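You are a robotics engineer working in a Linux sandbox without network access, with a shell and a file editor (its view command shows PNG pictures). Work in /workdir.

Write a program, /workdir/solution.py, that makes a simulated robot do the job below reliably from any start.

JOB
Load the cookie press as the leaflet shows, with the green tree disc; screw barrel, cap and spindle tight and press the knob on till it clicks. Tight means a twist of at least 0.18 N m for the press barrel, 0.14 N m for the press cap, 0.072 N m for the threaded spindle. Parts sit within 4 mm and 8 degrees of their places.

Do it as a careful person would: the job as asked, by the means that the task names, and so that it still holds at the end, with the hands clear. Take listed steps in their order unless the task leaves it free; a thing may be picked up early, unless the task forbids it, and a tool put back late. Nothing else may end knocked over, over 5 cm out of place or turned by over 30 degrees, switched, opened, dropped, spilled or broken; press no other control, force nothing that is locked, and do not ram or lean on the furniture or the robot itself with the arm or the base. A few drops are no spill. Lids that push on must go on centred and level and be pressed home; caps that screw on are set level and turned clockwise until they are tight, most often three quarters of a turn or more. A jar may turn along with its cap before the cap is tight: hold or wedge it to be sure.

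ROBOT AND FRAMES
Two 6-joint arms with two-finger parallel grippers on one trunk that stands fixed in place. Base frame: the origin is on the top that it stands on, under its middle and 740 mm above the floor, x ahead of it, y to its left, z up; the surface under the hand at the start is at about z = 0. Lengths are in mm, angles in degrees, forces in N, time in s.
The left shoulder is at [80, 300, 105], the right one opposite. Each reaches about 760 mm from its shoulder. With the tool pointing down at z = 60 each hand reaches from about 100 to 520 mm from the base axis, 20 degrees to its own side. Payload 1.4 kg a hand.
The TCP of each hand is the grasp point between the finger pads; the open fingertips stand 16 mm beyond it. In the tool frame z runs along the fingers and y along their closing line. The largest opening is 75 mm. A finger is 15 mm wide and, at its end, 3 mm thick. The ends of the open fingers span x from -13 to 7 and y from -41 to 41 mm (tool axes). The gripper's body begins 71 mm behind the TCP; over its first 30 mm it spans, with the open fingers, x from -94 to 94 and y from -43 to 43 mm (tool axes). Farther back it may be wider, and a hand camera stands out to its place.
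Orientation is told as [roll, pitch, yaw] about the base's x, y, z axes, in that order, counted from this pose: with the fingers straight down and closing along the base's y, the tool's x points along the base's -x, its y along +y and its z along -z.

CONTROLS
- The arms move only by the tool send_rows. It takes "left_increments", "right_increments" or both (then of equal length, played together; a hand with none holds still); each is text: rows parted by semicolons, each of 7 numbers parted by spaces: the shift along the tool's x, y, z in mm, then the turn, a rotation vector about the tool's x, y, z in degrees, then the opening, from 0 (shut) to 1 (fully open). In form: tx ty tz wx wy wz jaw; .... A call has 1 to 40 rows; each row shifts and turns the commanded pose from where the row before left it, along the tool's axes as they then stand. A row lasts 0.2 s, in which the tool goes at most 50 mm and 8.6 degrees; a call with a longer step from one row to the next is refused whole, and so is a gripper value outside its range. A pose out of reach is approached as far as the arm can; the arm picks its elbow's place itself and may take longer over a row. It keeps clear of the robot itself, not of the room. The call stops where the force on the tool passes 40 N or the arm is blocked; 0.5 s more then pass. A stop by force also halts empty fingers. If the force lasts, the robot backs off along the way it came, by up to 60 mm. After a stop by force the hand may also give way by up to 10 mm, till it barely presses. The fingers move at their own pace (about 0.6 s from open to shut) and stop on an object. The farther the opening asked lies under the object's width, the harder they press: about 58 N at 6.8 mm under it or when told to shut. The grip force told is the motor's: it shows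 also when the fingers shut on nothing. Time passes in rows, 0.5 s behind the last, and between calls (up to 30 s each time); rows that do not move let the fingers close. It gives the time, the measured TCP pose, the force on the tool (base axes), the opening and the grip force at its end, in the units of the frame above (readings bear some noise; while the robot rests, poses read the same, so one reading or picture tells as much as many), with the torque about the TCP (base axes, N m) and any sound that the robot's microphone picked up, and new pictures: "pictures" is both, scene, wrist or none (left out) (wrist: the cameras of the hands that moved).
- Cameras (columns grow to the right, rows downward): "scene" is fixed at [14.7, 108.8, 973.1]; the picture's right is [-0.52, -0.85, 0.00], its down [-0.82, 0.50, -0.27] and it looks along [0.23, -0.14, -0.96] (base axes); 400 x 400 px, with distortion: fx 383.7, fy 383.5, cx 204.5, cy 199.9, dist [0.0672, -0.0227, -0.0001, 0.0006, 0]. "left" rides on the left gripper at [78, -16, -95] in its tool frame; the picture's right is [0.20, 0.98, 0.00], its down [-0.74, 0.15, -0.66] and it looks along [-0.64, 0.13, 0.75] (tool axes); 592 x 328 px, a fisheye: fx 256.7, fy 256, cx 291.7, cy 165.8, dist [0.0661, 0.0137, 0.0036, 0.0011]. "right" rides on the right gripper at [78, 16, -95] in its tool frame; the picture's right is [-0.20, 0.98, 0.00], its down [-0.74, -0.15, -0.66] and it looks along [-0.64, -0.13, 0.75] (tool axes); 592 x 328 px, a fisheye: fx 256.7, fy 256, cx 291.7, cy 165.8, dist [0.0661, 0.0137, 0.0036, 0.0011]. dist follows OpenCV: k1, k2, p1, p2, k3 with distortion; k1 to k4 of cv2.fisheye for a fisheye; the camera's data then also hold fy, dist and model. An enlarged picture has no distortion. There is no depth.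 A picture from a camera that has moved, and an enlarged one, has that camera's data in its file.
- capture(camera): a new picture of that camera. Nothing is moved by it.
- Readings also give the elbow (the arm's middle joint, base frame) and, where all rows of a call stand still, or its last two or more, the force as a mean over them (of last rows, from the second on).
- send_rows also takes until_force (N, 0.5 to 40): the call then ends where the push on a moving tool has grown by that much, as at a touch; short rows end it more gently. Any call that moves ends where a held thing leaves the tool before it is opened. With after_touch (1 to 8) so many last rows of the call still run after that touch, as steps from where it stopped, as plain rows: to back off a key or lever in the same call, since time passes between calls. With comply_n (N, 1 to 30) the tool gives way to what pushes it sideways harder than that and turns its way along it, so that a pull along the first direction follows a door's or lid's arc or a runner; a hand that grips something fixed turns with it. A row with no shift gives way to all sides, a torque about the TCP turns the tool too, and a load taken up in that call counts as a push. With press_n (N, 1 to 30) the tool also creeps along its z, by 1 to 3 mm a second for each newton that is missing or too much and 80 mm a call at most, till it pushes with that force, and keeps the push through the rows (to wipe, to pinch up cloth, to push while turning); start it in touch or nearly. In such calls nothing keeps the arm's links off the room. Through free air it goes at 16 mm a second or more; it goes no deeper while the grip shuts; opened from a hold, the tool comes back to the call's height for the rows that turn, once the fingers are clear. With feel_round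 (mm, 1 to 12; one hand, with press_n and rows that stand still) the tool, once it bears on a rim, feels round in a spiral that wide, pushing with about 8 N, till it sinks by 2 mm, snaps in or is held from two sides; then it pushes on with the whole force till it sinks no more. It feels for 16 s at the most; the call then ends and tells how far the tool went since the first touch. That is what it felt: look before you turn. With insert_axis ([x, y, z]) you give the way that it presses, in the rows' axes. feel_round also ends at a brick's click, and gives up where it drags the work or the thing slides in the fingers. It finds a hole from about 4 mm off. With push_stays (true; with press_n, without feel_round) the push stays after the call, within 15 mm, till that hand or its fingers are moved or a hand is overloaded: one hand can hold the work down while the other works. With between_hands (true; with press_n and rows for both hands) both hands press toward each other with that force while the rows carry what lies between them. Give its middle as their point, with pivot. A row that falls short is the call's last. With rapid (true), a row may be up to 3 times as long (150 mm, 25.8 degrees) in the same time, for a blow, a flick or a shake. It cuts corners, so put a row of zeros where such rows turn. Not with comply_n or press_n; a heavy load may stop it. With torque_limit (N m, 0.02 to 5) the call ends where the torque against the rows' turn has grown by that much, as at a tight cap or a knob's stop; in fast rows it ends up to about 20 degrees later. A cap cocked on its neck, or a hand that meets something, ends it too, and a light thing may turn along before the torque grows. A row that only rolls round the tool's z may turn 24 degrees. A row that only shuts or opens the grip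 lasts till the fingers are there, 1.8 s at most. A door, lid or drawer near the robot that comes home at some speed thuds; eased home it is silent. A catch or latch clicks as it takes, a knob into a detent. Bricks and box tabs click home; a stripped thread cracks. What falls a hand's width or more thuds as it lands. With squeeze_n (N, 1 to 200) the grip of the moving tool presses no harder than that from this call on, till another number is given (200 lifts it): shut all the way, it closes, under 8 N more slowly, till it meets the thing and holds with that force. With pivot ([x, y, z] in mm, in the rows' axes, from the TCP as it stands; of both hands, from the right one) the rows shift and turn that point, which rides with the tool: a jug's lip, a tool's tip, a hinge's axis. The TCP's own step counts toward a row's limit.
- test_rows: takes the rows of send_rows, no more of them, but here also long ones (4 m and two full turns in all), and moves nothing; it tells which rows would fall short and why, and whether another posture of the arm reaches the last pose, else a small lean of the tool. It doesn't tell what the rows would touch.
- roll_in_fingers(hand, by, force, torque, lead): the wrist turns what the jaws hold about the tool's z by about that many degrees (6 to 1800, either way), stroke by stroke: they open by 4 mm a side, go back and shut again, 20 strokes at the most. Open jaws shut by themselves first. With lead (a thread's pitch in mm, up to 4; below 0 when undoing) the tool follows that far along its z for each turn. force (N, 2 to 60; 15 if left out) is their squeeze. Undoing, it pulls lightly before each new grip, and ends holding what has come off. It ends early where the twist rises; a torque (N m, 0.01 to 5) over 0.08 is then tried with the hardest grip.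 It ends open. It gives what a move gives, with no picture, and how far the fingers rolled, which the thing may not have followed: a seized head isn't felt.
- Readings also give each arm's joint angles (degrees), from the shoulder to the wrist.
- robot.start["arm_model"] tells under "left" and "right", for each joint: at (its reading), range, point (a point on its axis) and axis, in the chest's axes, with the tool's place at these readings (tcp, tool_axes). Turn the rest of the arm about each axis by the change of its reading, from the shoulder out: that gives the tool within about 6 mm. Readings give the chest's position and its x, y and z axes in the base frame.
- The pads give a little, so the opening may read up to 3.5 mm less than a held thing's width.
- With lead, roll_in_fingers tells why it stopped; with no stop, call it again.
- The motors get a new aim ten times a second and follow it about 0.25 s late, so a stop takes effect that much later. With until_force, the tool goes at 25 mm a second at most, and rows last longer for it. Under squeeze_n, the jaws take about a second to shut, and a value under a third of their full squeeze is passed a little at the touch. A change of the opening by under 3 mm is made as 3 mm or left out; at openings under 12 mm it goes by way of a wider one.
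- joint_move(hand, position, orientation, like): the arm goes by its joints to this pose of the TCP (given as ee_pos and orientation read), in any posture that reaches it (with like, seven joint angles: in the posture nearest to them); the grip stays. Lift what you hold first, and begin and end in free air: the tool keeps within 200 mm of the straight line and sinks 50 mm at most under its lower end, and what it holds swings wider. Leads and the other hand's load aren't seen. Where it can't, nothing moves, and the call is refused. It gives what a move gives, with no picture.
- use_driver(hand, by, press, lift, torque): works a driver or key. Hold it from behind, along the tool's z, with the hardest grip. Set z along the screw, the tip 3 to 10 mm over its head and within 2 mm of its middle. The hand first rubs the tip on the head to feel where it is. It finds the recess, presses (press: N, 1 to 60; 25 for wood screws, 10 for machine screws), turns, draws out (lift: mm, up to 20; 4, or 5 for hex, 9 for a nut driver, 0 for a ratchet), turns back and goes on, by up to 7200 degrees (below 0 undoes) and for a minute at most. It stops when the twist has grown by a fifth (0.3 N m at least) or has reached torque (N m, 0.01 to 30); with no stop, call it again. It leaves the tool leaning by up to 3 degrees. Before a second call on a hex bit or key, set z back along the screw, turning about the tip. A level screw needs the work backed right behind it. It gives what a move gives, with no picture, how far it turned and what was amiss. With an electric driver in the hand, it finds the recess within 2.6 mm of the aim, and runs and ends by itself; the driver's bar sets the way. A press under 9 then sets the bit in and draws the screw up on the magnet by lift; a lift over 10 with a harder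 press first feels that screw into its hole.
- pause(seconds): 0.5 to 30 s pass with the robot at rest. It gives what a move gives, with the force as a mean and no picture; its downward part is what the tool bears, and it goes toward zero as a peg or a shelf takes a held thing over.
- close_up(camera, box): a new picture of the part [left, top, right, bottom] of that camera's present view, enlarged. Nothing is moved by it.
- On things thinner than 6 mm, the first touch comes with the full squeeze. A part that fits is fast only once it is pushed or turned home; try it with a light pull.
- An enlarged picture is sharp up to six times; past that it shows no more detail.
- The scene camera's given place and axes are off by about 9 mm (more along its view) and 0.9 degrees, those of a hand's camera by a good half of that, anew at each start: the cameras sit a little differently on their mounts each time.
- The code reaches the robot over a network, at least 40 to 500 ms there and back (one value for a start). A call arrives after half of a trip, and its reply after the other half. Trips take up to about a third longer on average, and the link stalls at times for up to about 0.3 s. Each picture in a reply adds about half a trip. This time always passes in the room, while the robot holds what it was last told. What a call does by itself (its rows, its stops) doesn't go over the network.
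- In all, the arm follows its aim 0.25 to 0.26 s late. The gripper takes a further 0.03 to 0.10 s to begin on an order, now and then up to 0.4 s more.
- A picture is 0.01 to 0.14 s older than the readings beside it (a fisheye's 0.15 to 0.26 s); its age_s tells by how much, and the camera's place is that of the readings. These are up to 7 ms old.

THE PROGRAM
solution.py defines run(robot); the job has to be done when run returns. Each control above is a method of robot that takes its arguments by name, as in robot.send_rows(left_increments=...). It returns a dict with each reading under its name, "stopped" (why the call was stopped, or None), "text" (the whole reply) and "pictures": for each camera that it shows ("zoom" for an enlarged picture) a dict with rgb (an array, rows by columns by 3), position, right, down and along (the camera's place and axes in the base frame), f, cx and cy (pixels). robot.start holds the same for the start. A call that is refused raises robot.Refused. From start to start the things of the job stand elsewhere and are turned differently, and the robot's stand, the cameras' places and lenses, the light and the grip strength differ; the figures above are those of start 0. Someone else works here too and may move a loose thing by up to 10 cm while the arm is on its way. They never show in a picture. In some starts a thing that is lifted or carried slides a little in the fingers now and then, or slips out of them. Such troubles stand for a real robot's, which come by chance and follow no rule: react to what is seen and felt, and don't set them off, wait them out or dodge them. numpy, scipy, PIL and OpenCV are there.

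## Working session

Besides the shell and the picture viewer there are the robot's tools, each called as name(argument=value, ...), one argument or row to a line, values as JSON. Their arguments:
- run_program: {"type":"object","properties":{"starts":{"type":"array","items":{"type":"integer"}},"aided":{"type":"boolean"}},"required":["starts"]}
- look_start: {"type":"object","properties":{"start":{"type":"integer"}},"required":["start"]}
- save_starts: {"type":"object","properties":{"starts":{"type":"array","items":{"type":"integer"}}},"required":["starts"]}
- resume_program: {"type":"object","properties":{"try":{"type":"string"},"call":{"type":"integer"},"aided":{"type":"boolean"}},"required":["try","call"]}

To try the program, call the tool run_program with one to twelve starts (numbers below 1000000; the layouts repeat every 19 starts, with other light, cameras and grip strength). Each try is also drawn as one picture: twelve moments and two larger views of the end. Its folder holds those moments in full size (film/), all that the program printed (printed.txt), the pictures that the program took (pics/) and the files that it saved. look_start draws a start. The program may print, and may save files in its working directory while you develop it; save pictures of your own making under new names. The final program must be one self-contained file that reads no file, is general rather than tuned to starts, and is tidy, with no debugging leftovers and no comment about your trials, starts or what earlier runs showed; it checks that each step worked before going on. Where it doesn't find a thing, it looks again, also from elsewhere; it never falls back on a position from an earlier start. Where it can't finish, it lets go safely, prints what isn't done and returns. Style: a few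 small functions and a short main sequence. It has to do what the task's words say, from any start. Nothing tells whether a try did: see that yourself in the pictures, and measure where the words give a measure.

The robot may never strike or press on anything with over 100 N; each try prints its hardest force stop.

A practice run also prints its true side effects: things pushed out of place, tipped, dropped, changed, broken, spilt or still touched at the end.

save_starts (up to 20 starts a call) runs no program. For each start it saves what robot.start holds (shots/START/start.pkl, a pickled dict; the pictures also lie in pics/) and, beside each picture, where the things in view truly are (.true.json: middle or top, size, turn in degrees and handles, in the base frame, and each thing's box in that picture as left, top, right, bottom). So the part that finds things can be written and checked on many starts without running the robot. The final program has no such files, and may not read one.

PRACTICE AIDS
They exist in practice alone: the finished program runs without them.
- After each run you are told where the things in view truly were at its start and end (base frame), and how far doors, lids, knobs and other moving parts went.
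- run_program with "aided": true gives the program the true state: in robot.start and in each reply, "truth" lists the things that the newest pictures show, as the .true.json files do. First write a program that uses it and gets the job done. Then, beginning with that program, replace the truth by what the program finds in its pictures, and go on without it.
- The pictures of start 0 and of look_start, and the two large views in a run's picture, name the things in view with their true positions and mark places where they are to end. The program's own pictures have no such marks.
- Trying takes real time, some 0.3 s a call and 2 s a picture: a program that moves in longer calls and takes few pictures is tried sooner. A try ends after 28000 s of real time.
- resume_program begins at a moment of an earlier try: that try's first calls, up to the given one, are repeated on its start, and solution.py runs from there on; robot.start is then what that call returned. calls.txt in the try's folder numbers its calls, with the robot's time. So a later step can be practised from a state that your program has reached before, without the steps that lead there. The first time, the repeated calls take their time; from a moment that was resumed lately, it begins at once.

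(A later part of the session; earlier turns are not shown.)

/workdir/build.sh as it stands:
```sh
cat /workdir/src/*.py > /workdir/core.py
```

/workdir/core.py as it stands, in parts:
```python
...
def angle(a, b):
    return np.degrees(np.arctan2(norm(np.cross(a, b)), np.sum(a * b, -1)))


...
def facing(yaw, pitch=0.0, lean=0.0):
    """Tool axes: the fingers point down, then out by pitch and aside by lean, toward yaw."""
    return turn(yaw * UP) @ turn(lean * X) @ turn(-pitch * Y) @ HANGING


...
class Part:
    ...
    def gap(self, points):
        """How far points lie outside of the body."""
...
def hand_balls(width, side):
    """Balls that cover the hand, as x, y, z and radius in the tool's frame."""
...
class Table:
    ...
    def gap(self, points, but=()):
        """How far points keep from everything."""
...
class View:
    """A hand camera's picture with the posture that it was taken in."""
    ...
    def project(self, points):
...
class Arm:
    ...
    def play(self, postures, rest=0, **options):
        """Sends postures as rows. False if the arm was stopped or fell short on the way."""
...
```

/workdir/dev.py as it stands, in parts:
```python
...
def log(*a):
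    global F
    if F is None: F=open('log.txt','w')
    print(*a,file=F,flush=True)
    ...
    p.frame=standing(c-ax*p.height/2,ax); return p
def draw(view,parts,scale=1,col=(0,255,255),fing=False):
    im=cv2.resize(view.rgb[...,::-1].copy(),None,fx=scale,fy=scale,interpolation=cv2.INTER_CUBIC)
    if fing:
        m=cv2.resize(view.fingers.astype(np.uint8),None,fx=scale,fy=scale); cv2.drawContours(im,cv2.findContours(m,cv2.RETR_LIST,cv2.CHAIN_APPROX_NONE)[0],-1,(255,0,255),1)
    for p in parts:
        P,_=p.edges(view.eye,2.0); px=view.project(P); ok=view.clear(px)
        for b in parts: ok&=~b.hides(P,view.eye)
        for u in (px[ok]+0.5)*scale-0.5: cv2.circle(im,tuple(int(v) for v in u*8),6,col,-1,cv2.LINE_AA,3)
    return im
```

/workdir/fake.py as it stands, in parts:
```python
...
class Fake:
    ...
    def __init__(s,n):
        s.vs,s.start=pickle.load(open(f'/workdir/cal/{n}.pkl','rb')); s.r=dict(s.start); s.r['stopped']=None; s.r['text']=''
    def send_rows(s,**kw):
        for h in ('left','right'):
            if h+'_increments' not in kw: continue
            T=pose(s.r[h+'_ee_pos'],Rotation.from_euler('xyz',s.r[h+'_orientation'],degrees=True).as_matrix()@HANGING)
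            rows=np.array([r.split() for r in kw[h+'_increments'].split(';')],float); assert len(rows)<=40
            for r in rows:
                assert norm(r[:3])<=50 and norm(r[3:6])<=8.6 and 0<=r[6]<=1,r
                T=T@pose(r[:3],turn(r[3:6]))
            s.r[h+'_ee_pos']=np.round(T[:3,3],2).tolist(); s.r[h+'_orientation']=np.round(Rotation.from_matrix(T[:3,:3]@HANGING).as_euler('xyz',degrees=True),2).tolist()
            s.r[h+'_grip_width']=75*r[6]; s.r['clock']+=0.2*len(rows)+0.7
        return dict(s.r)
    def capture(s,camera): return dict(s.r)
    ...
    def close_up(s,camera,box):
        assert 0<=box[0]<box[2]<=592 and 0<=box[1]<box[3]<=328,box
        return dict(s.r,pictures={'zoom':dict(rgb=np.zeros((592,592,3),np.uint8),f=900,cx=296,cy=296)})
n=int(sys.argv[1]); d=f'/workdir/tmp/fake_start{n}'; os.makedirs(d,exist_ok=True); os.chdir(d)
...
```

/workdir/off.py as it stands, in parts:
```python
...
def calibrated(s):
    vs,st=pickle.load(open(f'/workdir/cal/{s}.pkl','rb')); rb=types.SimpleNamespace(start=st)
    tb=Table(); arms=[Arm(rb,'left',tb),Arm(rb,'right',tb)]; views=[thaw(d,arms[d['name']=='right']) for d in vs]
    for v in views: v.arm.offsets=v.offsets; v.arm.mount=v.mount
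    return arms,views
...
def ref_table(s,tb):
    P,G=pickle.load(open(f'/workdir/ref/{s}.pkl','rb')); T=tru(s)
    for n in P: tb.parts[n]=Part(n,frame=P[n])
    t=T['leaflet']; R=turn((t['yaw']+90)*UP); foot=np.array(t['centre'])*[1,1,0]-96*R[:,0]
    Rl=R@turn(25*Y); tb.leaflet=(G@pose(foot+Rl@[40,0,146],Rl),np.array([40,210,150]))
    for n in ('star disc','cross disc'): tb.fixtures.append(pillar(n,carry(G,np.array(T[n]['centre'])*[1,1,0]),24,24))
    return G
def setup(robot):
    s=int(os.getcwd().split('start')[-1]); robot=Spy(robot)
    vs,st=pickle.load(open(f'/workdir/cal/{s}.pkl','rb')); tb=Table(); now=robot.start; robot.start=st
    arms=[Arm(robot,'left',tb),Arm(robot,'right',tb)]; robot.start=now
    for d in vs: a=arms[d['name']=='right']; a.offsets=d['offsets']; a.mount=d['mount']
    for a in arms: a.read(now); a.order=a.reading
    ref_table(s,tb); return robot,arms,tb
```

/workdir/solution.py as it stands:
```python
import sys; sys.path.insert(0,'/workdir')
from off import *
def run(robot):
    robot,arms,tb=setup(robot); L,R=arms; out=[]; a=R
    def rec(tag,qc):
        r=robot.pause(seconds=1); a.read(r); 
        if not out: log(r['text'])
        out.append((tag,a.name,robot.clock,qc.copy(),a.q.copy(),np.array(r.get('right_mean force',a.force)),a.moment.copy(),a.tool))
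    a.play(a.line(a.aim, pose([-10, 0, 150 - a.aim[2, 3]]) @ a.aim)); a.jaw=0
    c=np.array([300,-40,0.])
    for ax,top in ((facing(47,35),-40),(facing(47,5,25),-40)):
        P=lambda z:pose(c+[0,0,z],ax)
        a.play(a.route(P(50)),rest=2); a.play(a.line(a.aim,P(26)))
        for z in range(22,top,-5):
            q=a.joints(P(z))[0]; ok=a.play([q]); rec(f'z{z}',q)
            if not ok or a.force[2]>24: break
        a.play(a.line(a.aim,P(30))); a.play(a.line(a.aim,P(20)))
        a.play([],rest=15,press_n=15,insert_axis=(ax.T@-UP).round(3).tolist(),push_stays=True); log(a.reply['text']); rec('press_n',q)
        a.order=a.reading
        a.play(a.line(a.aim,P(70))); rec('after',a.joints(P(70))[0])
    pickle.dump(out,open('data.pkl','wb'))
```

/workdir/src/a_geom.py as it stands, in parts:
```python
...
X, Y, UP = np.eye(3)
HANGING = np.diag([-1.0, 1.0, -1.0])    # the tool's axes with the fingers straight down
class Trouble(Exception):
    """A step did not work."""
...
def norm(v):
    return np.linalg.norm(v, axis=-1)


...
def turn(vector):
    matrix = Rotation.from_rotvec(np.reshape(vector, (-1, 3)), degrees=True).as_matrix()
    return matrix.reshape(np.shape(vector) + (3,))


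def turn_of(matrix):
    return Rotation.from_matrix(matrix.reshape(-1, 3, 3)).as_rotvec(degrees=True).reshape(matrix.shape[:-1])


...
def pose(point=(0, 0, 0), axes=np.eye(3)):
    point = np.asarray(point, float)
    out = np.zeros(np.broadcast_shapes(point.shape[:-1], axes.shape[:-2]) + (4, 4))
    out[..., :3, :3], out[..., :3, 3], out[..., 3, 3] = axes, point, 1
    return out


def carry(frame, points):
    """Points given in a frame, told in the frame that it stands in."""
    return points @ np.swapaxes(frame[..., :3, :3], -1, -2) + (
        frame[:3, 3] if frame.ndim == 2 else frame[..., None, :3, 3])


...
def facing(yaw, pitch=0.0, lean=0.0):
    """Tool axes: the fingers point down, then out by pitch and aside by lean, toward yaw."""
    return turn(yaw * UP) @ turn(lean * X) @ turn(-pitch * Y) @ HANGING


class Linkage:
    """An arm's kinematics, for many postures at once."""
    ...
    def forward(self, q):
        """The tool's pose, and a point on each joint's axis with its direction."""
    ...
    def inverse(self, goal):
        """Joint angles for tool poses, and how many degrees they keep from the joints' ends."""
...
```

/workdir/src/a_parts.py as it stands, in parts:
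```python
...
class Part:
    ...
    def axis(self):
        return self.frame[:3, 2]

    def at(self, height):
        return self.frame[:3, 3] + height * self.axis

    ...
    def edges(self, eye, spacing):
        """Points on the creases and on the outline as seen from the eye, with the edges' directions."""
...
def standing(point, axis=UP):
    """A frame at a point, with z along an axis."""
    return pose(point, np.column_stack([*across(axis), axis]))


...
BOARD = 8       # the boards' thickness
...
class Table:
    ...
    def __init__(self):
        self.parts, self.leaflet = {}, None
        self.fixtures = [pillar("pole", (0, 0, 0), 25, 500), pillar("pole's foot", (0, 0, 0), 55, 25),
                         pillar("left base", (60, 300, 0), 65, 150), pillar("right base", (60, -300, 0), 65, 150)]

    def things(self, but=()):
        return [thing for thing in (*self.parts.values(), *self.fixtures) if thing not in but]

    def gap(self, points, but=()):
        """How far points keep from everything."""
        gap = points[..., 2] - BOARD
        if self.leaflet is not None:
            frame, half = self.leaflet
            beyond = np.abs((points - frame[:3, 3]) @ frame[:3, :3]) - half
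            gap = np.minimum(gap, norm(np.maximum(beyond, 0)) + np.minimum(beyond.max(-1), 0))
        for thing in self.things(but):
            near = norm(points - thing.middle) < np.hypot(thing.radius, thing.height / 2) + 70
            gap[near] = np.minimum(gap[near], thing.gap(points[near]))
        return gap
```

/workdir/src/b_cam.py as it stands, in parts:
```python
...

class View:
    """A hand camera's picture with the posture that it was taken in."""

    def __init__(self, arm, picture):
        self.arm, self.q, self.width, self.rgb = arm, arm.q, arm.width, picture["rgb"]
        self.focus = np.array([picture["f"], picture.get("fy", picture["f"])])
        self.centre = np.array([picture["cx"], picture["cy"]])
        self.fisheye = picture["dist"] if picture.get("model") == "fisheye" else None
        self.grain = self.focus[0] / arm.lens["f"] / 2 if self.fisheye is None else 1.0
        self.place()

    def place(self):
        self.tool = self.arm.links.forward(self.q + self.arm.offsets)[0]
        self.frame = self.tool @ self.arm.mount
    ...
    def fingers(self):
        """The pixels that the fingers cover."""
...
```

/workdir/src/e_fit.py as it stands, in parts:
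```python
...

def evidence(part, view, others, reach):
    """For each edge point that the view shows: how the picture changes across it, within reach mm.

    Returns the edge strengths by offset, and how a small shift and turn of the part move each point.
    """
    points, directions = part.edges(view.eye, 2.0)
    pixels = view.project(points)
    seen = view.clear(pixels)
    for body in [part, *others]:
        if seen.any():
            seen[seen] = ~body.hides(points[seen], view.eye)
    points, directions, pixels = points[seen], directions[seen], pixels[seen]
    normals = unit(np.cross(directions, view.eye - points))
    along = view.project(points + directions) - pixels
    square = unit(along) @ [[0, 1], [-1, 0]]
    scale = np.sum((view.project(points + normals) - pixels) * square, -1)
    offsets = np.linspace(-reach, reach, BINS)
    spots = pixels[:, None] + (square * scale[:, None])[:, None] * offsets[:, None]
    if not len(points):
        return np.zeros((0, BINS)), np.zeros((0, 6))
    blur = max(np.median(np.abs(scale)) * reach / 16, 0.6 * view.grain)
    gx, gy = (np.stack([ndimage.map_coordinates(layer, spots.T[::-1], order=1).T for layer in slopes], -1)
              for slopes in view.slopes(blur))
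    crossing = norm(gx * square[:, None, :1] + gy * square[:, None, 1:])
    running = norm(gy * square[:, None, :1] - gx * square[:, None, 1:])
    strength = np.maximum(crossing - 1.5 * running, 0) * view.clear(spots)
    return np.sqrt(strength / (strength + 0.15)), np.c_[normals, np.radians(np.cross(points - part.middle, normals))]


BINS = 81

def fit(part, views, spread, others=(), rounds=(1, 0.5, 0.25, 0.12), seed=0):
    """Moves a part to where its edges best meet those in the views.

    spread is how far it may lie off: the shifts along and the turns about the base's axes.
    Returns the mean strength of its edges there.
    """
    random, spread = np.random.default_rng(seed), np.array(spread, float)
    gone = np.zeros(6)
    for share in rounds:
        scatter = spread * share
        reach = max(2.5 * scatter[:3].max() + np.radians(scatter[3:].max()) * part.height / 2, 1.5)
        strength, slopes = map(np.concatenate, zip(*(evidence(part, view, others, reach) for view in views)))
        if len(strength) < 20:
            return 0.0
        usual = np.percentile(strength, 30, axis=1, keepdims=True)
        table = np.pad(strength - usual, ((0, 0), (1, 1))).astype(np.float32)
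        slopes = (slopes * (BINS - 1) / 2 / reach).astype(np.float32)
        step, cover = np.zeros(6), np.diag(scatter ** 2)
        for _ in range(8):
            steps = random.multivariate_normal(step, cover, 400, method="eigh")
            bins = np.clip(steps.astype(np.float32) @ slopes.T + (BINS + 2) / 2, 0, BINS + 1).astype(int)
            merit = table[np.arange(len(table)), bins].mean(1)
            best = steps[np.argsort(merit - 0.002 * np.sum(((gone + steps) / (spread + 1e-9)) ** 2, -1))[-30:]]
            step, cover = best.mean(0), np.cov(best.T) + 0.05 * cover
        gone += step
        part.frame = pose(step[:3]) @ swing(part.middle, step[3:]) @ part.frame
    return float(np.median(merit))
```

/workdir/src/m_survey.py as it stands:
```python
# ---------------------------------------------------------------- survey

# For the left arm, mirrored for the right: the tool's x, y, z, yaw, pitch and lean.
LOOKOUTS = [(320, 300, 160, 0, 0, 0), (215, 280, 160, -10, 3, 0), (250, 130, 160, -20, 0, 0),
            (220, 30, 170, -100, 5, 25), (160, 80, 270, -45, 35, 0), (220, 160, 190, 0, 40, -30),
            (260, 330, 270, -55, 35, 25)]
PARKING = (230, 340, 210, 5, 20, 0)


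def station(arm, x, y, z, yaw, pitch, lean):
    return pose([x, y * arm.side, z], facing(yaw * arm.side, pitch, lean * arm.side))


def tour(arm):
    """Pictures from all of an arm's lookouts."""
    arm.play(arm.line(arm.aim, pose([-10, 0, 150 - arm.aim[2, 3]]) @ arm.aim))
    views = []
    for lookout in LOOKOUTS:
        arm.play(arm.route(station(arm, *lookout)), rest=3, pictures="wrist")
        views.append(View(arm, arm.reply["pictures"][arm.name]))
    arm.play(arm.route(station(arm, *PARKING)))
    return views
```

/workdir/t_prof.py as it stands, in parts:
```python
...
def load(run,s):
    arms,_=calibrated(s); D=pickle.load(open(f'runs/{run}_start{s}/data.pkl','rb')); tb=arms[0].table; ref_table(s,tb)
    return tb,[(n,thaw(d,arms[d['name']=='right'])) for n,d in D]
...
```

```bash
cd /workdir
cat > src/d_arm.py <<'E'
# ---------------------------------------------------------------- arms

STIFFNESS = np.array([350, 350, 350, 8, 10, 10])            # of the joints, N m a radian
FRICTION = np.array([0.12, 0.23, 0.17, 0.4, 0.48, 0.52])    # how far a moving joint trails its motor
OPEN = 75


class Arm:
    """One arm. Its poses are true ones: the joint offsets are taken off on the way to the motors."""

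    def __init__(self, robot, name, table):
        self.robot, self.name, self.table, self.side = robot, name, table, 1 if name == "left" else -1
        self.links = Linkage(robot.start["arm_model"][name], np.array(robot.start["chest position"]))
        self.offsets, self.lead, self.sag = np.zeros((3, 6))
        self.opening, self.load, self.hold = OPEN, None, None   # hold: the load's frame in the tool's
        self.read(robot.start)
        self.order, self.goal, self.lens = self.reading, self.q, robot.start["pictures"][name]
        axes = turn(turn_of(np.array([self.lens[key] for key in ("right", "down", "along")]).T))
        self.mount = np.linalg.inv(self.reading) @ pose(self.lens["position"], axes)

    def read(self, reply):
        def value(key):
            return np.array(reply[f"{self.name}_{key}"])
        axes = Rotation.from_euler("xyz", value("orientation"), degrees=True).as_matrix() @ HANGING
        self.reply, self.reading = reply, pose(value("ee_pos"), axes)
        self.q = self.links.inverse(self.reading)[0]
        self.tool = self.links.forward(self.q + self.offsets)[0]
        self.width, self.moment = float(value("grip_width")), value("moment")
        self.force = value("mean force" if f"{self.name}_mean force" in reply else "force")
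        if self.load:
            self.load.frame = self.tool @ self.hold

    @property
    def aim(self):
        """Where the tool is meant to be."""
        return self.links.forward(self.goal + self.offsets)[0]

    def joints(self, goals):
        """The motor angles for true poses, and their room to the joints' ends."""
        q, room = self.links.inverse(goals)
        q = q - self.offsets
        ends = np.minimum(q - self.links.limits[:, 0], self.links.limits[:, 1] - q).min(-1)
        return q, np.where(room > -90, ends, room)

    def send(self, postures, **options):
        """Sends motor angles as rows. False if the arm was stopped or fell short on the way."""
        orders = self.links.forward(np.clip(postures, *(self.links.limits + [1, -1]).T))[0]
        for first in range(0, len(orders), 40):
            rows = []
            for order in orders[first:first + 40]:
                step, self.order = np.linalg.inv(self.order) @ order, order
                row = (*step[:3, 3], *turn_of(step[:3, :3]), self.opening / OPEN)
                rows.append(" ".join(f"{value:.3f}" for value in row))
            self.read(self.robot.send_rows(**{f"{self.name}_increments": ";".join(rows)}, **options))
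            if self.reply["stopped"] or "out of reach" in self.reply["text"]:
                self.order, self.goal, self.lead, self.sag = self.reading, self.q, np.zeros(6), np.zeros(6)
                return False
        return True

    def move(self, postures=(), rest=0, push=0.0, **options):
        """Follows postures, leading each joint by what friction and a downward push take from it."""
        postures = list(postures) or [self.goal]
        postures = np.array(postures + postures[-1:] * rest)
        _, points, axes = tool, *_ = self.links.forward(postures + self.offsets)
        torques = np.cross(axes, tool[:, None, :3, 3] - points) @ -UP * np.reshape(push, (-1, 1)) / 1000
        orders = postures + self.sag + np.degrees(torques / STIFFNESS)
        for order, posture in zip(orders, postures):
            self.lead = np.where(np.abs(posture - self.goal) > 0.03, FRICTION * np.sign(posture - self.goal), self.lead)
            order += self.lead
            self.goal = posture
        return self.send(orders, **options)

    def settle(self, point=None, tolerance=0.7, tries=5):
        """Corrects the joints till a point that rides with the tool is where it is meant to be."""
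        point = self.tool[:3, 3] if point is None else point
        rider = carry(np.linalg.inv(self.tool), point)
        for _ in range(tries):
            miss = self.goal - self.q
            if norm(carry(self.aim, rider) - carry(self.tool, rider)) < tolerance and np.abs(miss).max() < 0.5:
                return
            off = np.abs(miss) > [0.07, 0.07, 0.07, 0.12, 0.15, 0.25]
            self.lead, self.sag = np.where(off, FRICTION * np.sign(miss), self.lead), self.sag + 0.6 * miss * off
            self.move()

    def paced(self, path, pace):
        """Postures along path(0..1), no farther apart than pace mm and 6 degrees."""
        tools = self.links.forward(path(np.linspace(0, 1, 13)[:, None]))[0]
        steps = np.linalg.inv(tools[:-1]) @ tools[1:]
        rows = 12 * max(norm(steps[:, :3, 3]).max() / pace, norm(turn_of(steps[:, :3, :3])).max() / 6)
        return path(np.linspace(0, 1, int(rows) + 2)[1:, None])

    def line(self, goal, pace=12):
        """Postures to a pose, straight in space."""
        start = self.aim
        shift, twist = goal[:3, 3] - start[:3, 3], turn_of(goal[:3, :3] @ start[:3, :3].T)
        return self.paced(
            lambda t: self.joints(pose(start[:3, 3] + t * shift, turn(t * twist) @ start[:3, :3]))[0], pace)

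    def clearance(self, q, width, but=()):
        """How far the hand, its load and the forearm keep from everything, in these postures."""
        tool, joints, _ = self.links.forward(q + self.offsets)
        balls = hand_balls(width, self.side)
        if self.load:
            along = np.linspace(0, self.load.height, 6)[:, None, None] * UP
            rim = turn(np.arange(0, 360, 45)[:, None] * UP) @ X * self.load.radius
            balls = np.r_[balls, np.pad(carry(self.hold, (along + rim).reshape(-1, 3)), ((0, 0), (0, 1)))]
        hand = self.table.gap(carry(tool, balls[:, :3]), [self.load, *but]) - balls[:, 3]
        forearm = np.concatenate([joints[..., 2:, :], (joints[..., 2:5, :] + joints[..., 3:, :]) / 2], -2)
        return np.minimum(hand.min(-1), self.table.gap(forearm, [self.load]).min(-1) - 45)

    def route(self, goal, margin=18):
        """Postures that lead to a pose round everything on the table."""
        ends = np.array([self.goal, self.joints(goal)[0]])
        share = np.linspace(0, 1, 14)[:, None]
        need = np.minimum(margin, self.clearance(ends, self.width)[:, None] - 2 + 30 * share.T)
        spread = np.linspace(0, 1, 1500)[:, None] * [25, 25, 25, 30, 25, 25]
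        vias = ends.mean(0) + spread * np.random.default_rng(0).normal(size=spread.shape)
        vias = vias[np.all((vias > self.links.limits[:, 0] + 3) & (vias < self.links.limits[:, 1] - 3), -1)]
        for batch in np.array_split(vias, [1, *range(10, len(vias), 40)]):
            legs = ends[:, None] + share * (batch[:, None, None] - ends[:, None])
            free = np.all(self.clearance(legs, self.width) > need, axis=(1, 2))
            if free.any():
                stops = [ends[0], batch[free.argmax()], ends[1]]
                return np.concatenate([self.paced(lambda t: a + t * (b - a), 30) for a, b in zip(stops, stops[1:])])
        raise Trouble(f"the {self.name} arm finds no free way")

    def travel(self, goal, **options):
        self.sag = np.zeros(6)
        if not self.move(self.route(goal), rest=2, **options):
            raise Trouble(f"the {self.name} arm was stopped on its way")

    def jaws(self, opening, **options):
        self.opening = min(opening, OPEN)
        self.move(rest=2, **options)

    def zoom(self, points, margin=12):
        """An enlarged picture of the part of the view that holds these points."""
        pixels = View(self, self.lens).project(points)
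        middle, half = (pixels.max(0) + pixels.min(0)) / 2, np.ptp(pixels, axis=0).max() / 2 + margin
        size = np.array(self.lens["rgb"].shape[1::-1])
        half = min(max(half, 45), size.min() / 2)
        middle = np.clip(middle, half, size - half)
        box = [int(v) for v in (*(middle - half), *(middle + half))]
        reply = self.robot.close_up(camera=self.name, box=box)
        if f"{self.name}_ee_pos" in reply:
            self.read(reply)
        return View(self, reply["pictures"]["zoom"])


E
python - <<'E'
s=open('/workdir/src/d_arm.py').read()
s=s.replace("        _, points, axes = tool, *_ = self.links.forward(postures + self.offsets)\n","        tool, points, axes = self.links.forward(postures + self.offsets)\n")
open('/workdir/src/d_arm.py','w').write(s)
s=open('/workdir/src/a_geom.py').read()
s=s.replace("    return turn(yaw * UP) @ turn(lean * X) @ turn(-pitch * Y) @ HANGING","    outer = np.multiply.outer\n    return turn(outer(yaw, UP)) @ turn(outer(lean, X)) @ turn(outer(pitch, -Y)) @ HANGING")
open('/workdir/src/a_geom.py','w').write(s)
s=open('/workdir/src/m_survey.py').read()
a=s.index('    arm.play(arm.line'); 
s=s[:a]+'''    arm.move(arm.line(pose([-10, 0, 150 - arm.aim[2, 3]]) @ arm.aim))
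    views = []
    for lookout in LOOKOUTS:
        arm.travel(station(arm, *lookout), pictures="wrist")
        views.append(View(arm, arm.reply["pictures"][arm.name]))
    arm.travel(station(arm, *PARKING))
    return views


'''
open('/workdir/src/m_survey.py','w').write(s)
s=open('/workdir/off.py').read()
s=s.replace("a.read(now); a.order=a.reading","a.read(now); a.order=a.reading; a.goal=a.q")
open('/workdir/off.py','w').write(s)
E
sh build.sh; python - <<'E'
import pickle
D=pickle.load(open('/workdir/runs/004_start2/log.pkl','rb'))
print(type(D), len(D)); 
for d in D[:9]:
    r=d[-1] if isinstance(d,(tuple,list)) else d
    print([type(x).__name__ if not isinstance(x,str) else x for x in d] if isinstance(d,(tuple,list)) else '', list(r.keys())[:40] if isinstance(r,dict) else r)
E
```

```text
<class 'list'> 68
 ['stopped', 'text', 'clock', 'left_ee_pos', 'left_orientation', 'left_force', 'left_moment', 'left_grip_width', 'left_finger_force', 'left_joint angles', 'left_elbow', 'right_ee_pos', 'right_orientation', 'right_force', 'right_moment', 'right_grip_width', 'right_finger_force', 'right_joint angles', 'right_elbow', "right joints allow a turn about the tool's z of", 'chest position', 'chest axes', 'truth', 'pictures']
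 ['stopped', 'text', 'clock', 'left_ee_pos', 'left_orientation', 'left_force', 'left_moment', 'left_grip_width', 'left_finger_force', 'left_joint angles', 'left_elbow', 'right_ee_pos', 'right_orientation', 'right_force', 'right_moment', 'right_grip_width', 'right_finger_force', 'right_joint angles', 'right_elbow', "left joints allow a turn about the tool's z of", 'chest position', 'chest axes', 'truth', 'pictures']
 ['stopped', 'text', 'clock', 'left_ee_pos', 'left_orientation', 'left_force', 'left_moment', 'left_grip_width', 'left_finger_force', 'left_joint angles', 'left_elbow', 'right_ee_pos', 'right_orientation', 'right_force', 'right_moment', 'right_grip_width', 'right_finger_force', 'right_joint angles', 'right_elbow', "right joints allow a turn about the tool's z of", 'chest position', 'chest axes', 'truth', 'pictures']
 ['stopped', 'text', 'clock', 'left_ee_pos', 'left_orientation', 'left_force', 'left_moment', 'left_grip_width', 'left_finger_force', 'left_joint angles', 'left_elbow', 'right_ee_pos', 'right_orientation', 'right_force', 'right_moment', 'right_grip_width', 'right_finger_force', 'right_joint angles', 'right_elbow', 'right hand out of reach, approached as far as the arm can', "right joints allow a turn about the tool's z of", 'chest position', 'chest axes', 'truth', 'pictures']
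 ['stopped', 'text', 'clock', 'left_ee_pos', 'left_orientation', 'left_force', 'left_mean force', 'left_moment', 'left_grip_width', 'left_finger_force', 'left_joint angles', 'left_elbow', 'right_ee_pos', 'right_orientation', 'right_force', 'right_mean force', 'right_moment', 'right_grip_width', 'right_finger_force', 'right_joint angles', 'right_elbow', "right joints allow a turn about the tool's z of", 'chest position', 'chest axes', 'truth', 'pictures']
 ['stopped', 'text', '4.29 times; it has an f, cx and cy of its own', 'truth', 'pictures', 'of', 'pose']
 ['stopped', 'text', 'clock', 'left_ee_pos', 'left_orientation', 'left_force', 'left_moment', 'left_grip_width', 'left_finger_force', 'left_joint angles', 'left_elbow', 'right_ee_pos', 'right_orientation', 'right_force', 'right_moment', 'right_grip_width', 'right_finger_force', 'right_joint angles', 'right_elbow', "right joints allow a turn about the tool's z of", 'chest position', 'chest axes', 'truth', 'pictures']
 ['stopped', 'text', 'clock', 'left_ee_pos', 'left_orientation', 'left_force', 'left_moment', 'left_grip_width', 'left_finger_force', 'left_joint angles', 'left_elbow', 'right_ee_pos', 'right_orientation', 'right_force', 'right_moment', 'right_grip_width', 'right_finger_force', 'right_joint angles', 'right_elbow', "right joints allow a turn about the tool's z of", 'chest position', 'chest axes', 'truth', 'pictures']
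 ['stopped', 'text', 'clock', 'left_ee_pos', 'left_orientation', 'left_force', 'left_mean force', 'left_moment', 'left_grip_width', 'left_finger_force', 'left_joint angles', 'left_elbow', 'right_ee_pos', 'right_orientation', 'right_force', 'right_mean force', 'right_moment', 'right_grip_width', 'right_finger_force', 'right_joint angles', 'right_elbow', "right joints allow a turn about the tool's z of", 'chest position', 'chest axes', 'truth', 'pictures']
```

```bash
cd /workdir && python - <<'E'
s=open('/workdir/src/b_cam.py').read()
s=s.replace('''class View:
    """A hand camera's picture with the posture that it was taken in."""

    def __init__(self, arm, picture):
        self.arm, self.q, self.width, self.rgb = arm, arm.q, arm.width, picture["rgb"]
''','''def camera_pose(picture):
    return pose(picture["position"], turn(turn_of(np.array([picture[key] for key in ("right", "down", "along")]).T)))


class View:
    """A hand camera's picture with the posture that it was taken in."""

    def __init__(self, arm, picture):
        self.arm, self.q, self.width, self.rgb = arm, arm.q, arm.width, picture["rgb"]
''')
open('/workdir/src/b_cam.py','w').write(s)
s=open('/workdir/src/d_arm.py').read()
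s=s.replace('''        axes = turn(turn_of(np.array([self.lens[key] for key in ("right", "down", "along")]).T))
        self.mount = np.linalg.inv(self.reading) @ pose(self.lens["position"], axes)
''','''        self.mount = self.told_mount = np.linalg.inv(self.reading) @ camera_pose(self.lens)
''')
s=s.replace('''        self.reply, self.reading = reply, pose(value("ee_pos"), axes)
        self.q = self.links.inverse(self.reading)[0]
        self.tool = self.links.forward(self.q + self.offsets)[0]
        self.width, self.moment = float(value("grip_width")), value("moment")
        self.force = value("mean force" if f"{self.name}_mean force" in reply else "force")
        if self.load:''','''        self.reply, self.width, self.moment = reply, float(value("grip_width")), value("moment")
        self.force = value("mean force" if f"{self.name}_mean force" in reply else "force")
        self.note(pose(value("ee_pos"), axes))

    def note(self, reading):
        self.reading, self.q = reading, self.links.inverse(reading)[0]
        self.tool = self.links.forward(self.q + self.offsets)[0]
        if self.load:''')
s=s.replace('''        reply = self.robot.close_up(camera=self.name, box=box)
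        if f"{self.name}_ee_pos" in reply:
            self.read(reply)
        return View(self, reply["pictures"]["zoom"])
''','''        picture = self.robot.close_up(camera=self.name, box=box)["pictures"]["zoom"]
        self.note(camera_pose(picture) @ np.linalg.inv(self.told_mount))
        return View(self, picture)
''')
s=s.replace('''    def clearance(self, q, width, but=()):
        """How far the hand, its load and the forearm keep from everything, in these postures."""''','''    def clearance(self, q, width, but=(), dip=0):
        """How far the hand, its load and the forearm keep from everything. The tips may dip lower."""''')
s=s.replace('''        hand = self.table.gap(carry(tool, balls[:, :3]), [self.load, *but]) - balls[:, 3]
''','''        middles = carry(tool, balls[:, :3])
        floor = middles[..., 2] - BOARD + dip * (balls[:, 2] > -15)
        hand = np.minimum(self.table.gap(middles, [self.load, *but]), floor) - balls[:, 3]
''')
open('/workdir/src/d_arm.py','w').write(s)
s=open('/workdir/src/a_parts.py').read()
s=s.replace('''        gap = points[..., 2] - BOARD
''','''        gap = np.full(points.shape[:-1], 70.0)
''').replace("How far points keep from everything.","How far points keep from the things on the table.")
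open('/workdir/src/a_parts.py','w').write(s)

s=open('/workdir/src/e_fit.py').read()
s=s.replace('def evidence(part, view, others, reach):','def evidence(part, view, others, reach):').replace('''    Returns the edge strengths by offset, and how a small shift and turn of the part move each point.
''','''    Returns the edge strengths by offset, the points, and the directions of the offsets.
''').replace('return np.zeros((0, BINS)), np.zeros((0, 6))','return np.zeros((0, BINS)), points, normals').replace("np.c_[normals, np.radians(np.cross(points - part.middle, normals))]","points, normals")
s=s.replace("    for body in [part, *others]:\n        if seen.any():","    for body in {part, *others}:\n        if seen.any():")
a=s.index('def fit(')
s=s[:a]+'''def fit(parts, views, shift, tilt, pivot=None, others=(), rounds=(1, 0.5, 0.25, 0.12)):
    """Moves parts, as one body, to where their edges best meet those in the views.

    They may lie off by about shift along and tilt about the pivot's axes. Returns how well the edges meet.
    """
    pivot = pose(parts[0].middle) if pivot is None else pivot
    spread, random = np.r_[shift * np.ones(3), tilt * np.ones(3)] + 1e-3, np.random.default_rng(0)
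    size = max(norm(part.middle - pivot[:3, 3]) + max(part.height / 2, part.radius) for part in parts)
    gone = np.zeros(6)
    for share in rounds:
        scatter = spread * share
        reach = max(2.5 * scatter[:3].max() + np.radians(scatter[3:].max()) * size, 1.5)
        found = [evidence(part, view, [*parts, *others], reach) for part in parts for view in views]
        strength, points, normals = map(np.concatenate, zip(*found))
        if len(strength) < 20:
            return 0.0
        table = np.pad(strength - np.percentile(strength, 30, axis=1, keepdims=True), ((0, 0), (1, 1)))
        levers = np.radians(np.cross(points - pivot[:3, 3], normals))
        slopes = np.c_[normals @ pivot[:3, :3], levers @ pivot[:3, :3]] * (BINS - 1) / 2 / reach
        step, cover = np.zeros(6), np.diag(scatter ** 2)
        for _ in range(8):
            steps = random.multivariate_normal(step, cover, 400, method="eigh")
            bins = np.clip(steps @ slopes.T + (BINS + 2) / 2, 0, BINS + 1).astype(int)
            merit = table[np.arange(len(table)), bins].mean(1)
            best = steps[np.argsort(merit - 0.002 * np.sum(((gone + steps) / spread) ** 2, -1))[-30:]]
            step, cover = best.mean(0), np.cov(best.T) + 0.05 * cover
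        gone += step
        motion = pivot @ pose(step[:3], turn(step[3:])) @ np.linalg.inv(pivot)
        pivot = motion @ pivot
        for part in parts:
            part.frame = motion @ part.frame
    return float(np.median(merit))


'''
open('/workdir/src/e_fit.py','w').write(s)
E
cat > src/p_hands.py <<'E'
# ---------------------------------------------------------------- taking and setting

# The height on the part that meets this spot of the tool, the tool's pitches against the part's
# axis (the best first), and the squeeze in N.
Grip = namedtuple("Grip", "height spot pitches squeeze")
GRIPS = {
    "disc": Grip(1.2, (2, 0, 12), (12, 20, 4, 28), 25),
    "barrel": Grip(68, (-4, 0, -3), (45, 37, 55, 30, 63), 200),
    "dough": Grip(71, (0, 0, 8), (20, 28, 12, 36, 45), 4.5),
    "piston": Grip(19, (2, 0, 11), (12, 20, 28, 4), 200),
    "cap": Grip(8, (1, 0, 10), (12, 20, 28, 4), 200),
    "spindle": Grip(89, (-1, 0, 4), (25, 30, 20, 36), 200),
    "knob": Grip(9, (1, 0, 10), (22, 28, 16, 35), 200),
}
YAWS = np.arange(-180, 180, 6.0)


def lifted(frame, by):
    return pose(np.multiply.outer(by, UP)) @ frame


def backed(tool, by):
    return tool @ pose(-by * UP)


def spun(frame, yaws):
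    return frame @ pose(axes=turn(np.multiply.outer(yaws, UP)))


def holding(grip, pitch):
    """The frame of a part in that of the tool which grips it."""
    return pose(grip.spot) @ np.linalg.inv(pose(grip.height * UP, facing(0, pitch)))


def girth(part, height):
    radii = np.arange(0, 40, 0.25)
    return 2 * radii[part.gap(carry(part.frame, np.outer(radii, X) + height * UP)) <= 0].max()


def ease(arm, tools, opening, but=(), dip=0):
    """How well the arm can stand at each pose: the least of its room in the joints and to things."""
    q, room = arm.joints(tools)
    return np.minimum(room, arm.clearance(q, opening, but, dip)) + 0.03 * np.minimum(room, 60)


def outline(parts):
    return np.concatenate([part.edges(part.middle + [300, 200, 100], 6)[0] for part in parts])


def nearby(table, part):
    return [other for other in table.things() if norm(other.middle - part.middle) < 150]


def stance(arm, part, grip, opening, worth):
    """The best way to come at a part. worth tells for each pitch how well it serves afterwards."""
    frames = [part.frame]
    if part.name in ("barrel", "dough", "disc"):
        frames.append(part.frame @ pose(part.height * UP, turn(180 * X)))
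    options = []
    for frame, (pitch, later) in itertools.product(frames, worth.items()):
        tools = spun(frame, YAWS) @ np.linalg.inv(holding(grip, pitch))
        tools = tools[tools[:, 2, 2] < -0.4]
        if len(tools):
            score = np.minimum(ease(arm, tools, opening, [part], 14), ease(arm, backed(tools, 45), OPEN) + 3)
            score -= 0.01 * norm(turn_of(tools[:, :3, :3] @ arm.tool[:3, :3].T))
            options.append((min(score.max(), later, 16) - grip.pitches.index(pitch), pitch, tools[score.argmax()], frame))
    score, pitch, tool, part.frame = max(options, key=lambda option: option[0])
    return score, pitch, tool


def measure_load(arm, view):
    """Finds how the load sits in the fingers."""
    part = arm.load
    pivot = arm.tool @ pose(GRIPS[part.name].spot)
    merit = fit([part], [view], (2, 0.7, 2), (1, 3, 1), pivot, nearby(arm.table, part))
    arm.hold = np.linalg.inv(arm.tool) @ part.frame
    return merit


def take(arm, part, seat, lift=45):
    grip = GRIPS[part.name]
    width = girth(part, grip.height)
    opening = min(width + 22, OPEN)
    worth = {pitch: ease(arm, spun(seat, YAWS) @ np.linalg.inv(holding(grip, pitch)), opening, [part, *arm.table.press]).max()
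             for pitch in grip.pitches}
    score, pitch, tool = stance(arm, part, grip, opening, worth)
    arm.opening = OPEN
    arm.travel(backed(tool, 45))
    before = part.frame
    tilt = 0.5 if abs(part.axis[2]) > 0.998 else 3
    merit = fit([part], [arm.zoom(outline([part]), 25)], 4, tilt, others=nearby(arm.table, part))
    tool = part.frame @ np.linalg.inv(before) @ tool
    arm.opening = opening
    arm.move(arm.line(backed(tool, 25)) )
    arm.move(arm.line(tool, 7), rest=1)
    arm.settle()
    arm.opening = 0
    arm.move(rest=6, squeeze_n=grip.squeeze)
    arm.load, arm.hold = part, np.linalg.inv(arm.tool) @ part.frame
    arm.move(arm.line(lifted(arm.aim, lift), 8), rest=1)
    measure_load(arm, arm.zoom(outline([part])))


def bring(arm, seat, yaw, target, height):
    """Holds the load a little above its seat, right over it. seat gives the seat's frame."""
    part = arm.load

    def over():
        return spun(lifted(seat(), height), yaw) @ np.linalg.inv(arm.hold)
    arm.travel(lifted(over(), 15))
    for _ in range(2):
        arm.move(arm.line(over(), 6))
        arm.settle(part.at(0))
        view = arm.zoom(outline([part, target[0]]))
        measure_load(arm, view)
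        fit(target, [view], (3, 3, 1.5), 0.2, others=[part])
    arm.move(arm.line(over(), 6))
    arm.settle(part.at(0))


def release(arm, by=10, lift=40):
    part, arm.load = arm.load, None
    arm.jaws(arm.width + by)
    arm.move(arm.line(lifted(arm.aim, lift), 8))


def sweep(arm, part, grip, pitches):
    """The pitch and the yaws, clockwise, of the longest free stroke round a part's axis."""
    options = []
    for pitch in pitches:
        tools = spun(standing(part.at(0)), YAWS) @ np.linalg.inv(holding(grip, pitch))
        free = ease(arm, tools, OPEN, arm.table.press + [part], 14) > 9
        labels = ndimage.label(np.tile(free, 2))[0]
        run = np.flatnonzero(labels == np.bincount(labels, labels > 0).argmax()) if free.any() else np.zeros(1)
        options.append((min(6 * np.ptp(run), 150) - 2 * abs(pitch - 12), pitch, -180 + 6 * run.mean(), min(6 * np.ptp(run), 150)))
    score, pitch, middle, span = max(options)
    return score, pitch, middle + span / 2, span


E
python - <<'E'
s=open('/workdir/src/a_parts.py').read()
s=s.replace("self.parts, self.leaflet = {}, None","self.parts, self.press, self.leaflet = {}, [], None      # press: the parts put together so far")
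open('/workdir/src/a_parts.py','w').write(s)
s=open('/workdir/off.py').read()
s=s.replace("    ref_table(s,tb); return robot,arms,tb","    ref_table(s,tb); watch(robot); return robot,arms,tb")
s+='''
def watch(robot):
    """log every single-view fit with an overlay"""
    plain=core.fit; count=[0]
    def fit(parts,views,*a,**k):
        f0=parts[0].frame.copy(); c0=parts[0].middle; m=plain(parts,views,*a,**k); p=parts[0]
        if len(views)<=2:
            count[0]+=1; name=f'f{robot.n:03d}_{count[0]:02d}_{p.name}'
            cv2.imwrite(name+'.jpg',draw(views[-1],parts,others=k.get('others',a[3] if len(a)>3 else ())),[1,90])
            log('  fit',name,round(m,2),'at',np.round(p.at(0),1),'moved',np.round(p.middle-c0,1),'tilt',round(angle(p.axis,UP),1),'by',round(angle(p.axis,f0[:3,2]),1))
        return m
    core.fit=fit
def rel(robot,*names):
    T=robot.truth; r=np.array(T['ring']['centre'])
    log('  TRUTH ring',r,T['ring']['yaw'],T['ring']['tilt'],*[f"{n} {np.array(T[n]['centre'])-r*[1,1,0]} yaw {T[n]['yaw']} tilt {T[n]['tilt']}" for n in names])
'''
open('/workdir/off.py','w').write(s)
s=open('/workdir/dev.py').read()
s=s.replace("fing=False):","fing=False,others=()):").replace("for b in parts: ok&=","for b in [*parts,*others]: ok&=")
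open('/workdir/dev.py','w').write(s)
s=open('/workdir/fake.py').read()
s=s.replace("return dict(s.r,pictures={'zoom':dict(rgb=np.zeros((592,592,3),np.uint8),f=900,cx=296,cy=296)})","""def rd(r): return pose(r[camera+'_ee_pos'],Rotation.from_euler('xyz',r[camera+'_orientation'],degrees=True).as_matrix()@HANGING)
        C=rd(s.r)@np.linalg.inv(rd(s.start))@camera_pose(s.start['pictures'][camera])
        return dict(s.r,pictures={'zoom':dict(rgb=np.zeros((592,592,3),np.uint8),f=900,cx=296,cy=296,position=C[:3,3],right=C[:3,0],down=C[:3,1],along=C[:3,2])})""")
s=s.replace("s.r[h+'_grip_width']=75*r[6]","s.r[h+'_grip_width']=max(75*r[6],20)")
open('/workdir/fake.py','w').write(s)
E
sh build.sh
cat > solution.py <<'E'
import sys; sys.path.insert(0,'/workdir')
from off import *
def run(robot):
    robot,arms,tb=setup(robot); L,R=arms; P=tb.parts; ring=P['ring']; tb.press=[ring]
    def peek(*n): robot.capture(camera='scene'); rel(robot,*n)
    for a in arms:
        a.move(a.line(lifted(a.aim,20))); a.travel(station(a,*PARKING))
    seat=lambda h:(lambda:standing(ring.at(h)))
    def best(a,h):
        e=ease(a,spun(seat(h)(),YAWS)@np.linalg.inv(a.hold),a.width+10,tb.press); log('ease',e.max(),YAWS[e.argmax()]); return YAWS[e.argmax()]
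    log('DISC'); d=P['disc']; take(L,d,seat(25)()); log('hold',L.hold[:3,3],L.hold[:3,2])
    bring(L,seat(22),best(L,25),[ring],10); peek('disc')
    L.move(L.line(lifted(L.aim,-7),4)); L.settle(d.at(0)); log('disc',d.at(0)-ring.at(0)); peek('disc')
    release(L); d.frame=seat(10)(); core.fit([d],[L.zoom(outline([ring]))],1,2,others=[ring]); peek('disc'); tb.press.append(d)
    log('BARREL'); b=P['barrel']; take(L,b,seat(20)(),60); log('hold',L.hold[:3,3],L.hold[:3,2])
    bring(L,seat(22),best(L,20),[ring],8); peek('barrel')
    for k in range(8):
        L.move(L.line(lifted(L.aim,-2),4),rest=2); log('foot',b.at(0)-ring.at(0),L.force,L.goal-L.q)
    peek('barrel'); L.zoom(outline([ring]))
    pickle.dump({n:p.frame for n,p in P.items()},open('state.pkl','wb'))
E
export OMP_NUM_THREADS=1; python fake.py 2; grep -v '^ #' tmp/fake_start2/log.txt
```

```text
DISC
  fit f006_01_disc 0.0 at [235.5 149.5  26.2] moved [ 0.  0. -0.] tilt 0.0 by 0.0
  fit f016_02_disc 0.0 at [235.1 149.8  71.2] moved [-0.  0.  0.] tilt 0.0 by 0.0
hold [ 2.58  1.04 15.31] [-0.21 -0.01 -0.98]
ease 21.05516995439785 0.0
  fit f024_03_disc 0.0 at [229.  -36.   39.1] moved [-0.  0.  0.] tilt 0.5 by 0.0
  fit f024_04_ring 0.0 at [229.8 -36.6   4. ] moved [-0. -0. -0.] tilt 0.0 by 0.0
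  fit f031_05_disc 0.0 at [230.6 -37.1  33. ] moved [-0.  0.  0.] tilt 0.5 by 0.0
  fit f031_06_ring 0.0 at [229.8 -36.6   4. ] moved [-0. -0. -0.] tilt 0.0 by 0.0Traceback (most recent call last):
  File "/workdir/fake.py", line 27, in <module>
    t=time.time(); f=Fake(n); runpy.run_path('/workdir/solution.py')['run'](f); print('sim',f.r['clock'],'cpu',time.time()-t)
                              ~~~~~~~~~~~~~~~~~~~~~~~~~~~~~~~~~~~~~~~~~~~~~^^^
  File "/workdir/solution.py", line 12, in run
    bring(L,seat(22),best(L,25),[ring],10); peek('disc')
                                            ~~~~^^^^^^^^
  File "/workdir/solution.py", line 5, in peek
    def peek(*n): robot.capture(camera='scene'); rel(robot,*n)
                                                 ~~~^^^^^^^^^^
  File "/workdir/off.py", line 44, in rel
    T=robot.truth; r=np.array(T['ring']['centre'])
                              ~^^^^^^^^
KeyError: 'ring'
```

```bash
cd /workdir && sed -i "s/s.r=dict(s.start);/s.start['truth']=json.load(open(f'\/workdir\/shots\/{n%19}\/pics\/000_scene.true.json'))['things']; s.r=dict(s.start);/" fake.py; export OMP_NUM_THREADS=1; python fake.py 2; grep -v '^ #' tmp/fake_start2/log.txt | tail -22 | cut -c1-150
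```

```text
sim 99.80000000000003 cpu 2.951720714569092
  TRUTH ring [235. -29.  11.] -80.0 0 disc [  0. 189.  23.] yaw -90.0 tilt 0
  fit f048_07_disc 0.0 at [229.8 -36.6  14. ] moved [-0. -0. -0.] tilt 0.0 by 0.0
  TRUTH ring [235. -29.  11.] -80.0 0 disc [  0. 189.  23.] yaw -90.0 tilt 0
BARREL
  fit f051_08_barrel 0.0 at [402.  117.2  32.6] moved [ 0.  0. -0.] tilt 89.4 by 0.0
  fit f061_09_barrel 0.0 at [403.1 116.7  95.3] moved [0. 0. 0.] tilt 89.8 by 0.0
hold [49.95 30.97 35.9 ] [-0.79 -0.25 -0.56]
ease 17.45136689128617 30.0
  fit f069_10_barrel 0.0 at [233.8 -34.8  35.6] moved [-0.  0. -0.] tilt 1.0 by 0.0
  fit f069_11_ring 0.0 at [229.8 -36.6   4. ] moved [0. 0. 0.] tilt 0.0 by 0.0
  fit f076_12_barrel 0.0 at [225.7 -38.2  32.5] moved [-0.  0. -0.] tilt 1.0 by 0.0
  fit f076_13_ring 0.0 at [229.8 -36.6   4. ] moved [0. 0. 0.] tilt 0.0 by 0.0
  TRUTH ring [235. -29.  11.] -80.0 0 barrel [116. 164.  32.] yaw 89.0 tilt 90
foot [ 4.63  1.   26.33] [-1.2 -0.5 -0.5] [ 0.18 -0.13 -0.1   0.23 -0.68  0.75]
foot [ 4.62  1.   24.33] [-1.2 -0.5 -0.5] [ 0.17 -0.13 -0.1   0.23 -0.68  0.75]
foot [ 4.62  1.01 22.34] [-1.2 -0.5 -0.5] [ 0.17 -0.13 -0.1   0.23 -0.68  0.75]
foot [ 4.62  1.01 20.34] [-1.2 -0.5 -0.5] [ 0.17 -0.13 -0.1   0.24 -0.68  0.75]
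foot [ 4.61  1.01 18.34] [-1.2 -0.5 -0.5] [ 0.17 -0.13 -0.1   0.24 -0.68  0.74]
foot [ 4.61  1.02 16.34] [-1.2 -0.5 -0.5] [ 0.17 -0.13 -0.1   0.24 -0.68  0.74]
foot [ 4.6   1.02 14.34] [-1.2 -0.5 -0.5] [ 0.17 -0.14 -0.1   0.24 -0.68  0.74]
foot [ 4.6   1.02 12.34] [-1.2 -0.5 -0.5] [ 0.17 -0.14 -0.1   0.24 -0.68  0.74]
  TRUTH ring [235. -29.  11.] -80.0 0 barrel [116. 164.  32.] yaw 89.0 tilt 90
```

```bash
cd /workdir && python - <<'E'
s=open('/workdir/fake.py').read()
s=s.replace("""            T=pose(s.r[h+'_ee_pos'],Rotation.from_euler('xyz',s.r[h+'_orientation'],degrees=True).as_matrix()@HANGING)
""","""            if h not in s.cmd:
                T=pose(s.r[h+'_ee_pos'],Rotation.from_euler('xyz',s.r[h+'_orientation'],degrees=True).as_matrix()@HANGING)
                K=Linkage(s.start['arm_model'][h],np.array(s.start['chest position'])); s.cmd[h]=[T,K,K.inverse(T)[0]]
            T,K,q=s.cmd[h]; Ts=[]
""").replace("""                T=T@pose(r[:3],turn(r[3:6]))
""","""                T=T@pose(r[:3],turn(r[3:6])); Ts.append(T)
            for c,room in zip(*K.inverse(np.array(Ts))):
                assert room>0,room
                q=np.clip(q,c-FRICTION,c+FRICTION)
            s.cmd[h]=[T,K,q]; T=K.forward(q)[0]
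""").replace("s.vs,s.start=","s.cmd={}; s.vs,s.start=")
open('/workdir/fake.py','w').write(s)
E
cat > tmp/v.py <<'E'
import sys; sys.path.insert(0,'/workdir')
from off import *
arms,_=calibrated(2); L=arms[0]; tb=L.table; ref_table(2,tb); b=tb.parts['barrel']; g=GRIPS['barrel']; print(b.frame)
for fr in (b.frame,b.frame@pose(105*UP,turn(180*X))):
  for pitch in g.pitches:
    tools=spun(fr,YAWS)@np.linalg.inv(holding(g,pitch)); tools=tools[tools[:,2,2]<-0.4]; q,room=L.joints(tools)
    print(pitch,np.round(room).astype(int),np.round(L.clearance(q,69,[b],14)).astype(int))
E
python tmp/v.py
```

```text
[[  0.01   0.09  -1.   402.02]
 [  0.     1.     0.09 117.18]
 [  1.    -0.     0.01  32.62]
 [  0.     0.     0.     1.  ]]
45 [-29 -28 -26 -25 -23 -20 -17 -14 -11  -7 -26 -28 -30 -31 -31 -32 -31 -31 -30] [-13  -9 -13 -16 -16 -16 -20 -23 -26 -29 -29 -26 -23 -23 -23 -21 -25 -23 -18]
37 [-31 -29 -27 -24 -21 -18 -15 -12  -8 -42 -41 -41 -40 -38 -37 -35 -33] [-24 -20 -15 -18 -22 -26 -29 -32 -34 -34 -32 -29 -26 -22 -22 -23 -24]
55 [-28 -28 -28 -27 -26 -24 -22 -19 -16 -13  -8 -10 -15 -18 -21 -23 -25 -26 -27 -28 -28] [  0  -2  -4  -5  -6  -6  -9 -12 -16 -20 -23 -28 -25 -20 -21 -25 -23 -19 -14  -9  -4]
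30 [-35 -32 -28 -25 -22 -18 -14 -52 -49 -46 -44 -41 -38] [-25 -27 -26 -28 -31 -34 -37 -37 -34 -31 -28 -24 -21]
63 [-29 -29 -30 -30 -29 -28 -27 -25 -23 -20 -16  -5 -10 -13 -17 -19 -22 -24 -26 -27 -28] [ -2  -5  -8  -9 -10 -11 -12 -12 -11 -14 -18 -22 -20 -25 -20 -19 -14  -8  -3   3   1]
45 [-90 -90 -90 -90 -90 -90 -90 -90 -90 -90 -40 -37 -35 -34 -33 -34 -37 -90 -90] [-82 -79 -76 -73 -71 -68 -66 -63 -66 -68 -57 -62 -68 -75 -82 -85 -84 -82 -85]
37 [-90 -90 -90 -90 -90 -90 -90 -90 -90 -90 -90 -90 -90 -90 -90] [-84 -84 -82 -80 -78 -77 -79 -79 -73 -72 -75 -80 -81 -84 -84]
55 [-21 -25 -31 -90 -90 -90 -90 -90 -90 -90 -90 -23 -19 -17 -15 -14 -13 -14 -15 -16 -18] [-65 -65 -65 -64 -60 -58 -55 -52 -49 -50 -53 -37 -40 -46 -53 -57 -67 -69 -67 -66 -65]
30 [-90 -90 -90 -90 -90 -90 -90 -90 -90 -90 -90] [-82 -84 -85 -84 -83 -84 -74 -78 -77 -78 -81]
63 [ -9 -12 -16 -21 -26 -37 -90 -90 -90 -90 -90  -9  -5  -3  -1   0   0  -1  -2  -4  -6] [-43 -43 -44 -45 -46 -48 -45 -43 -40 -35 -39 -29 -27 -33 -36 -47 -51 -48 -46 -44 -43]
```

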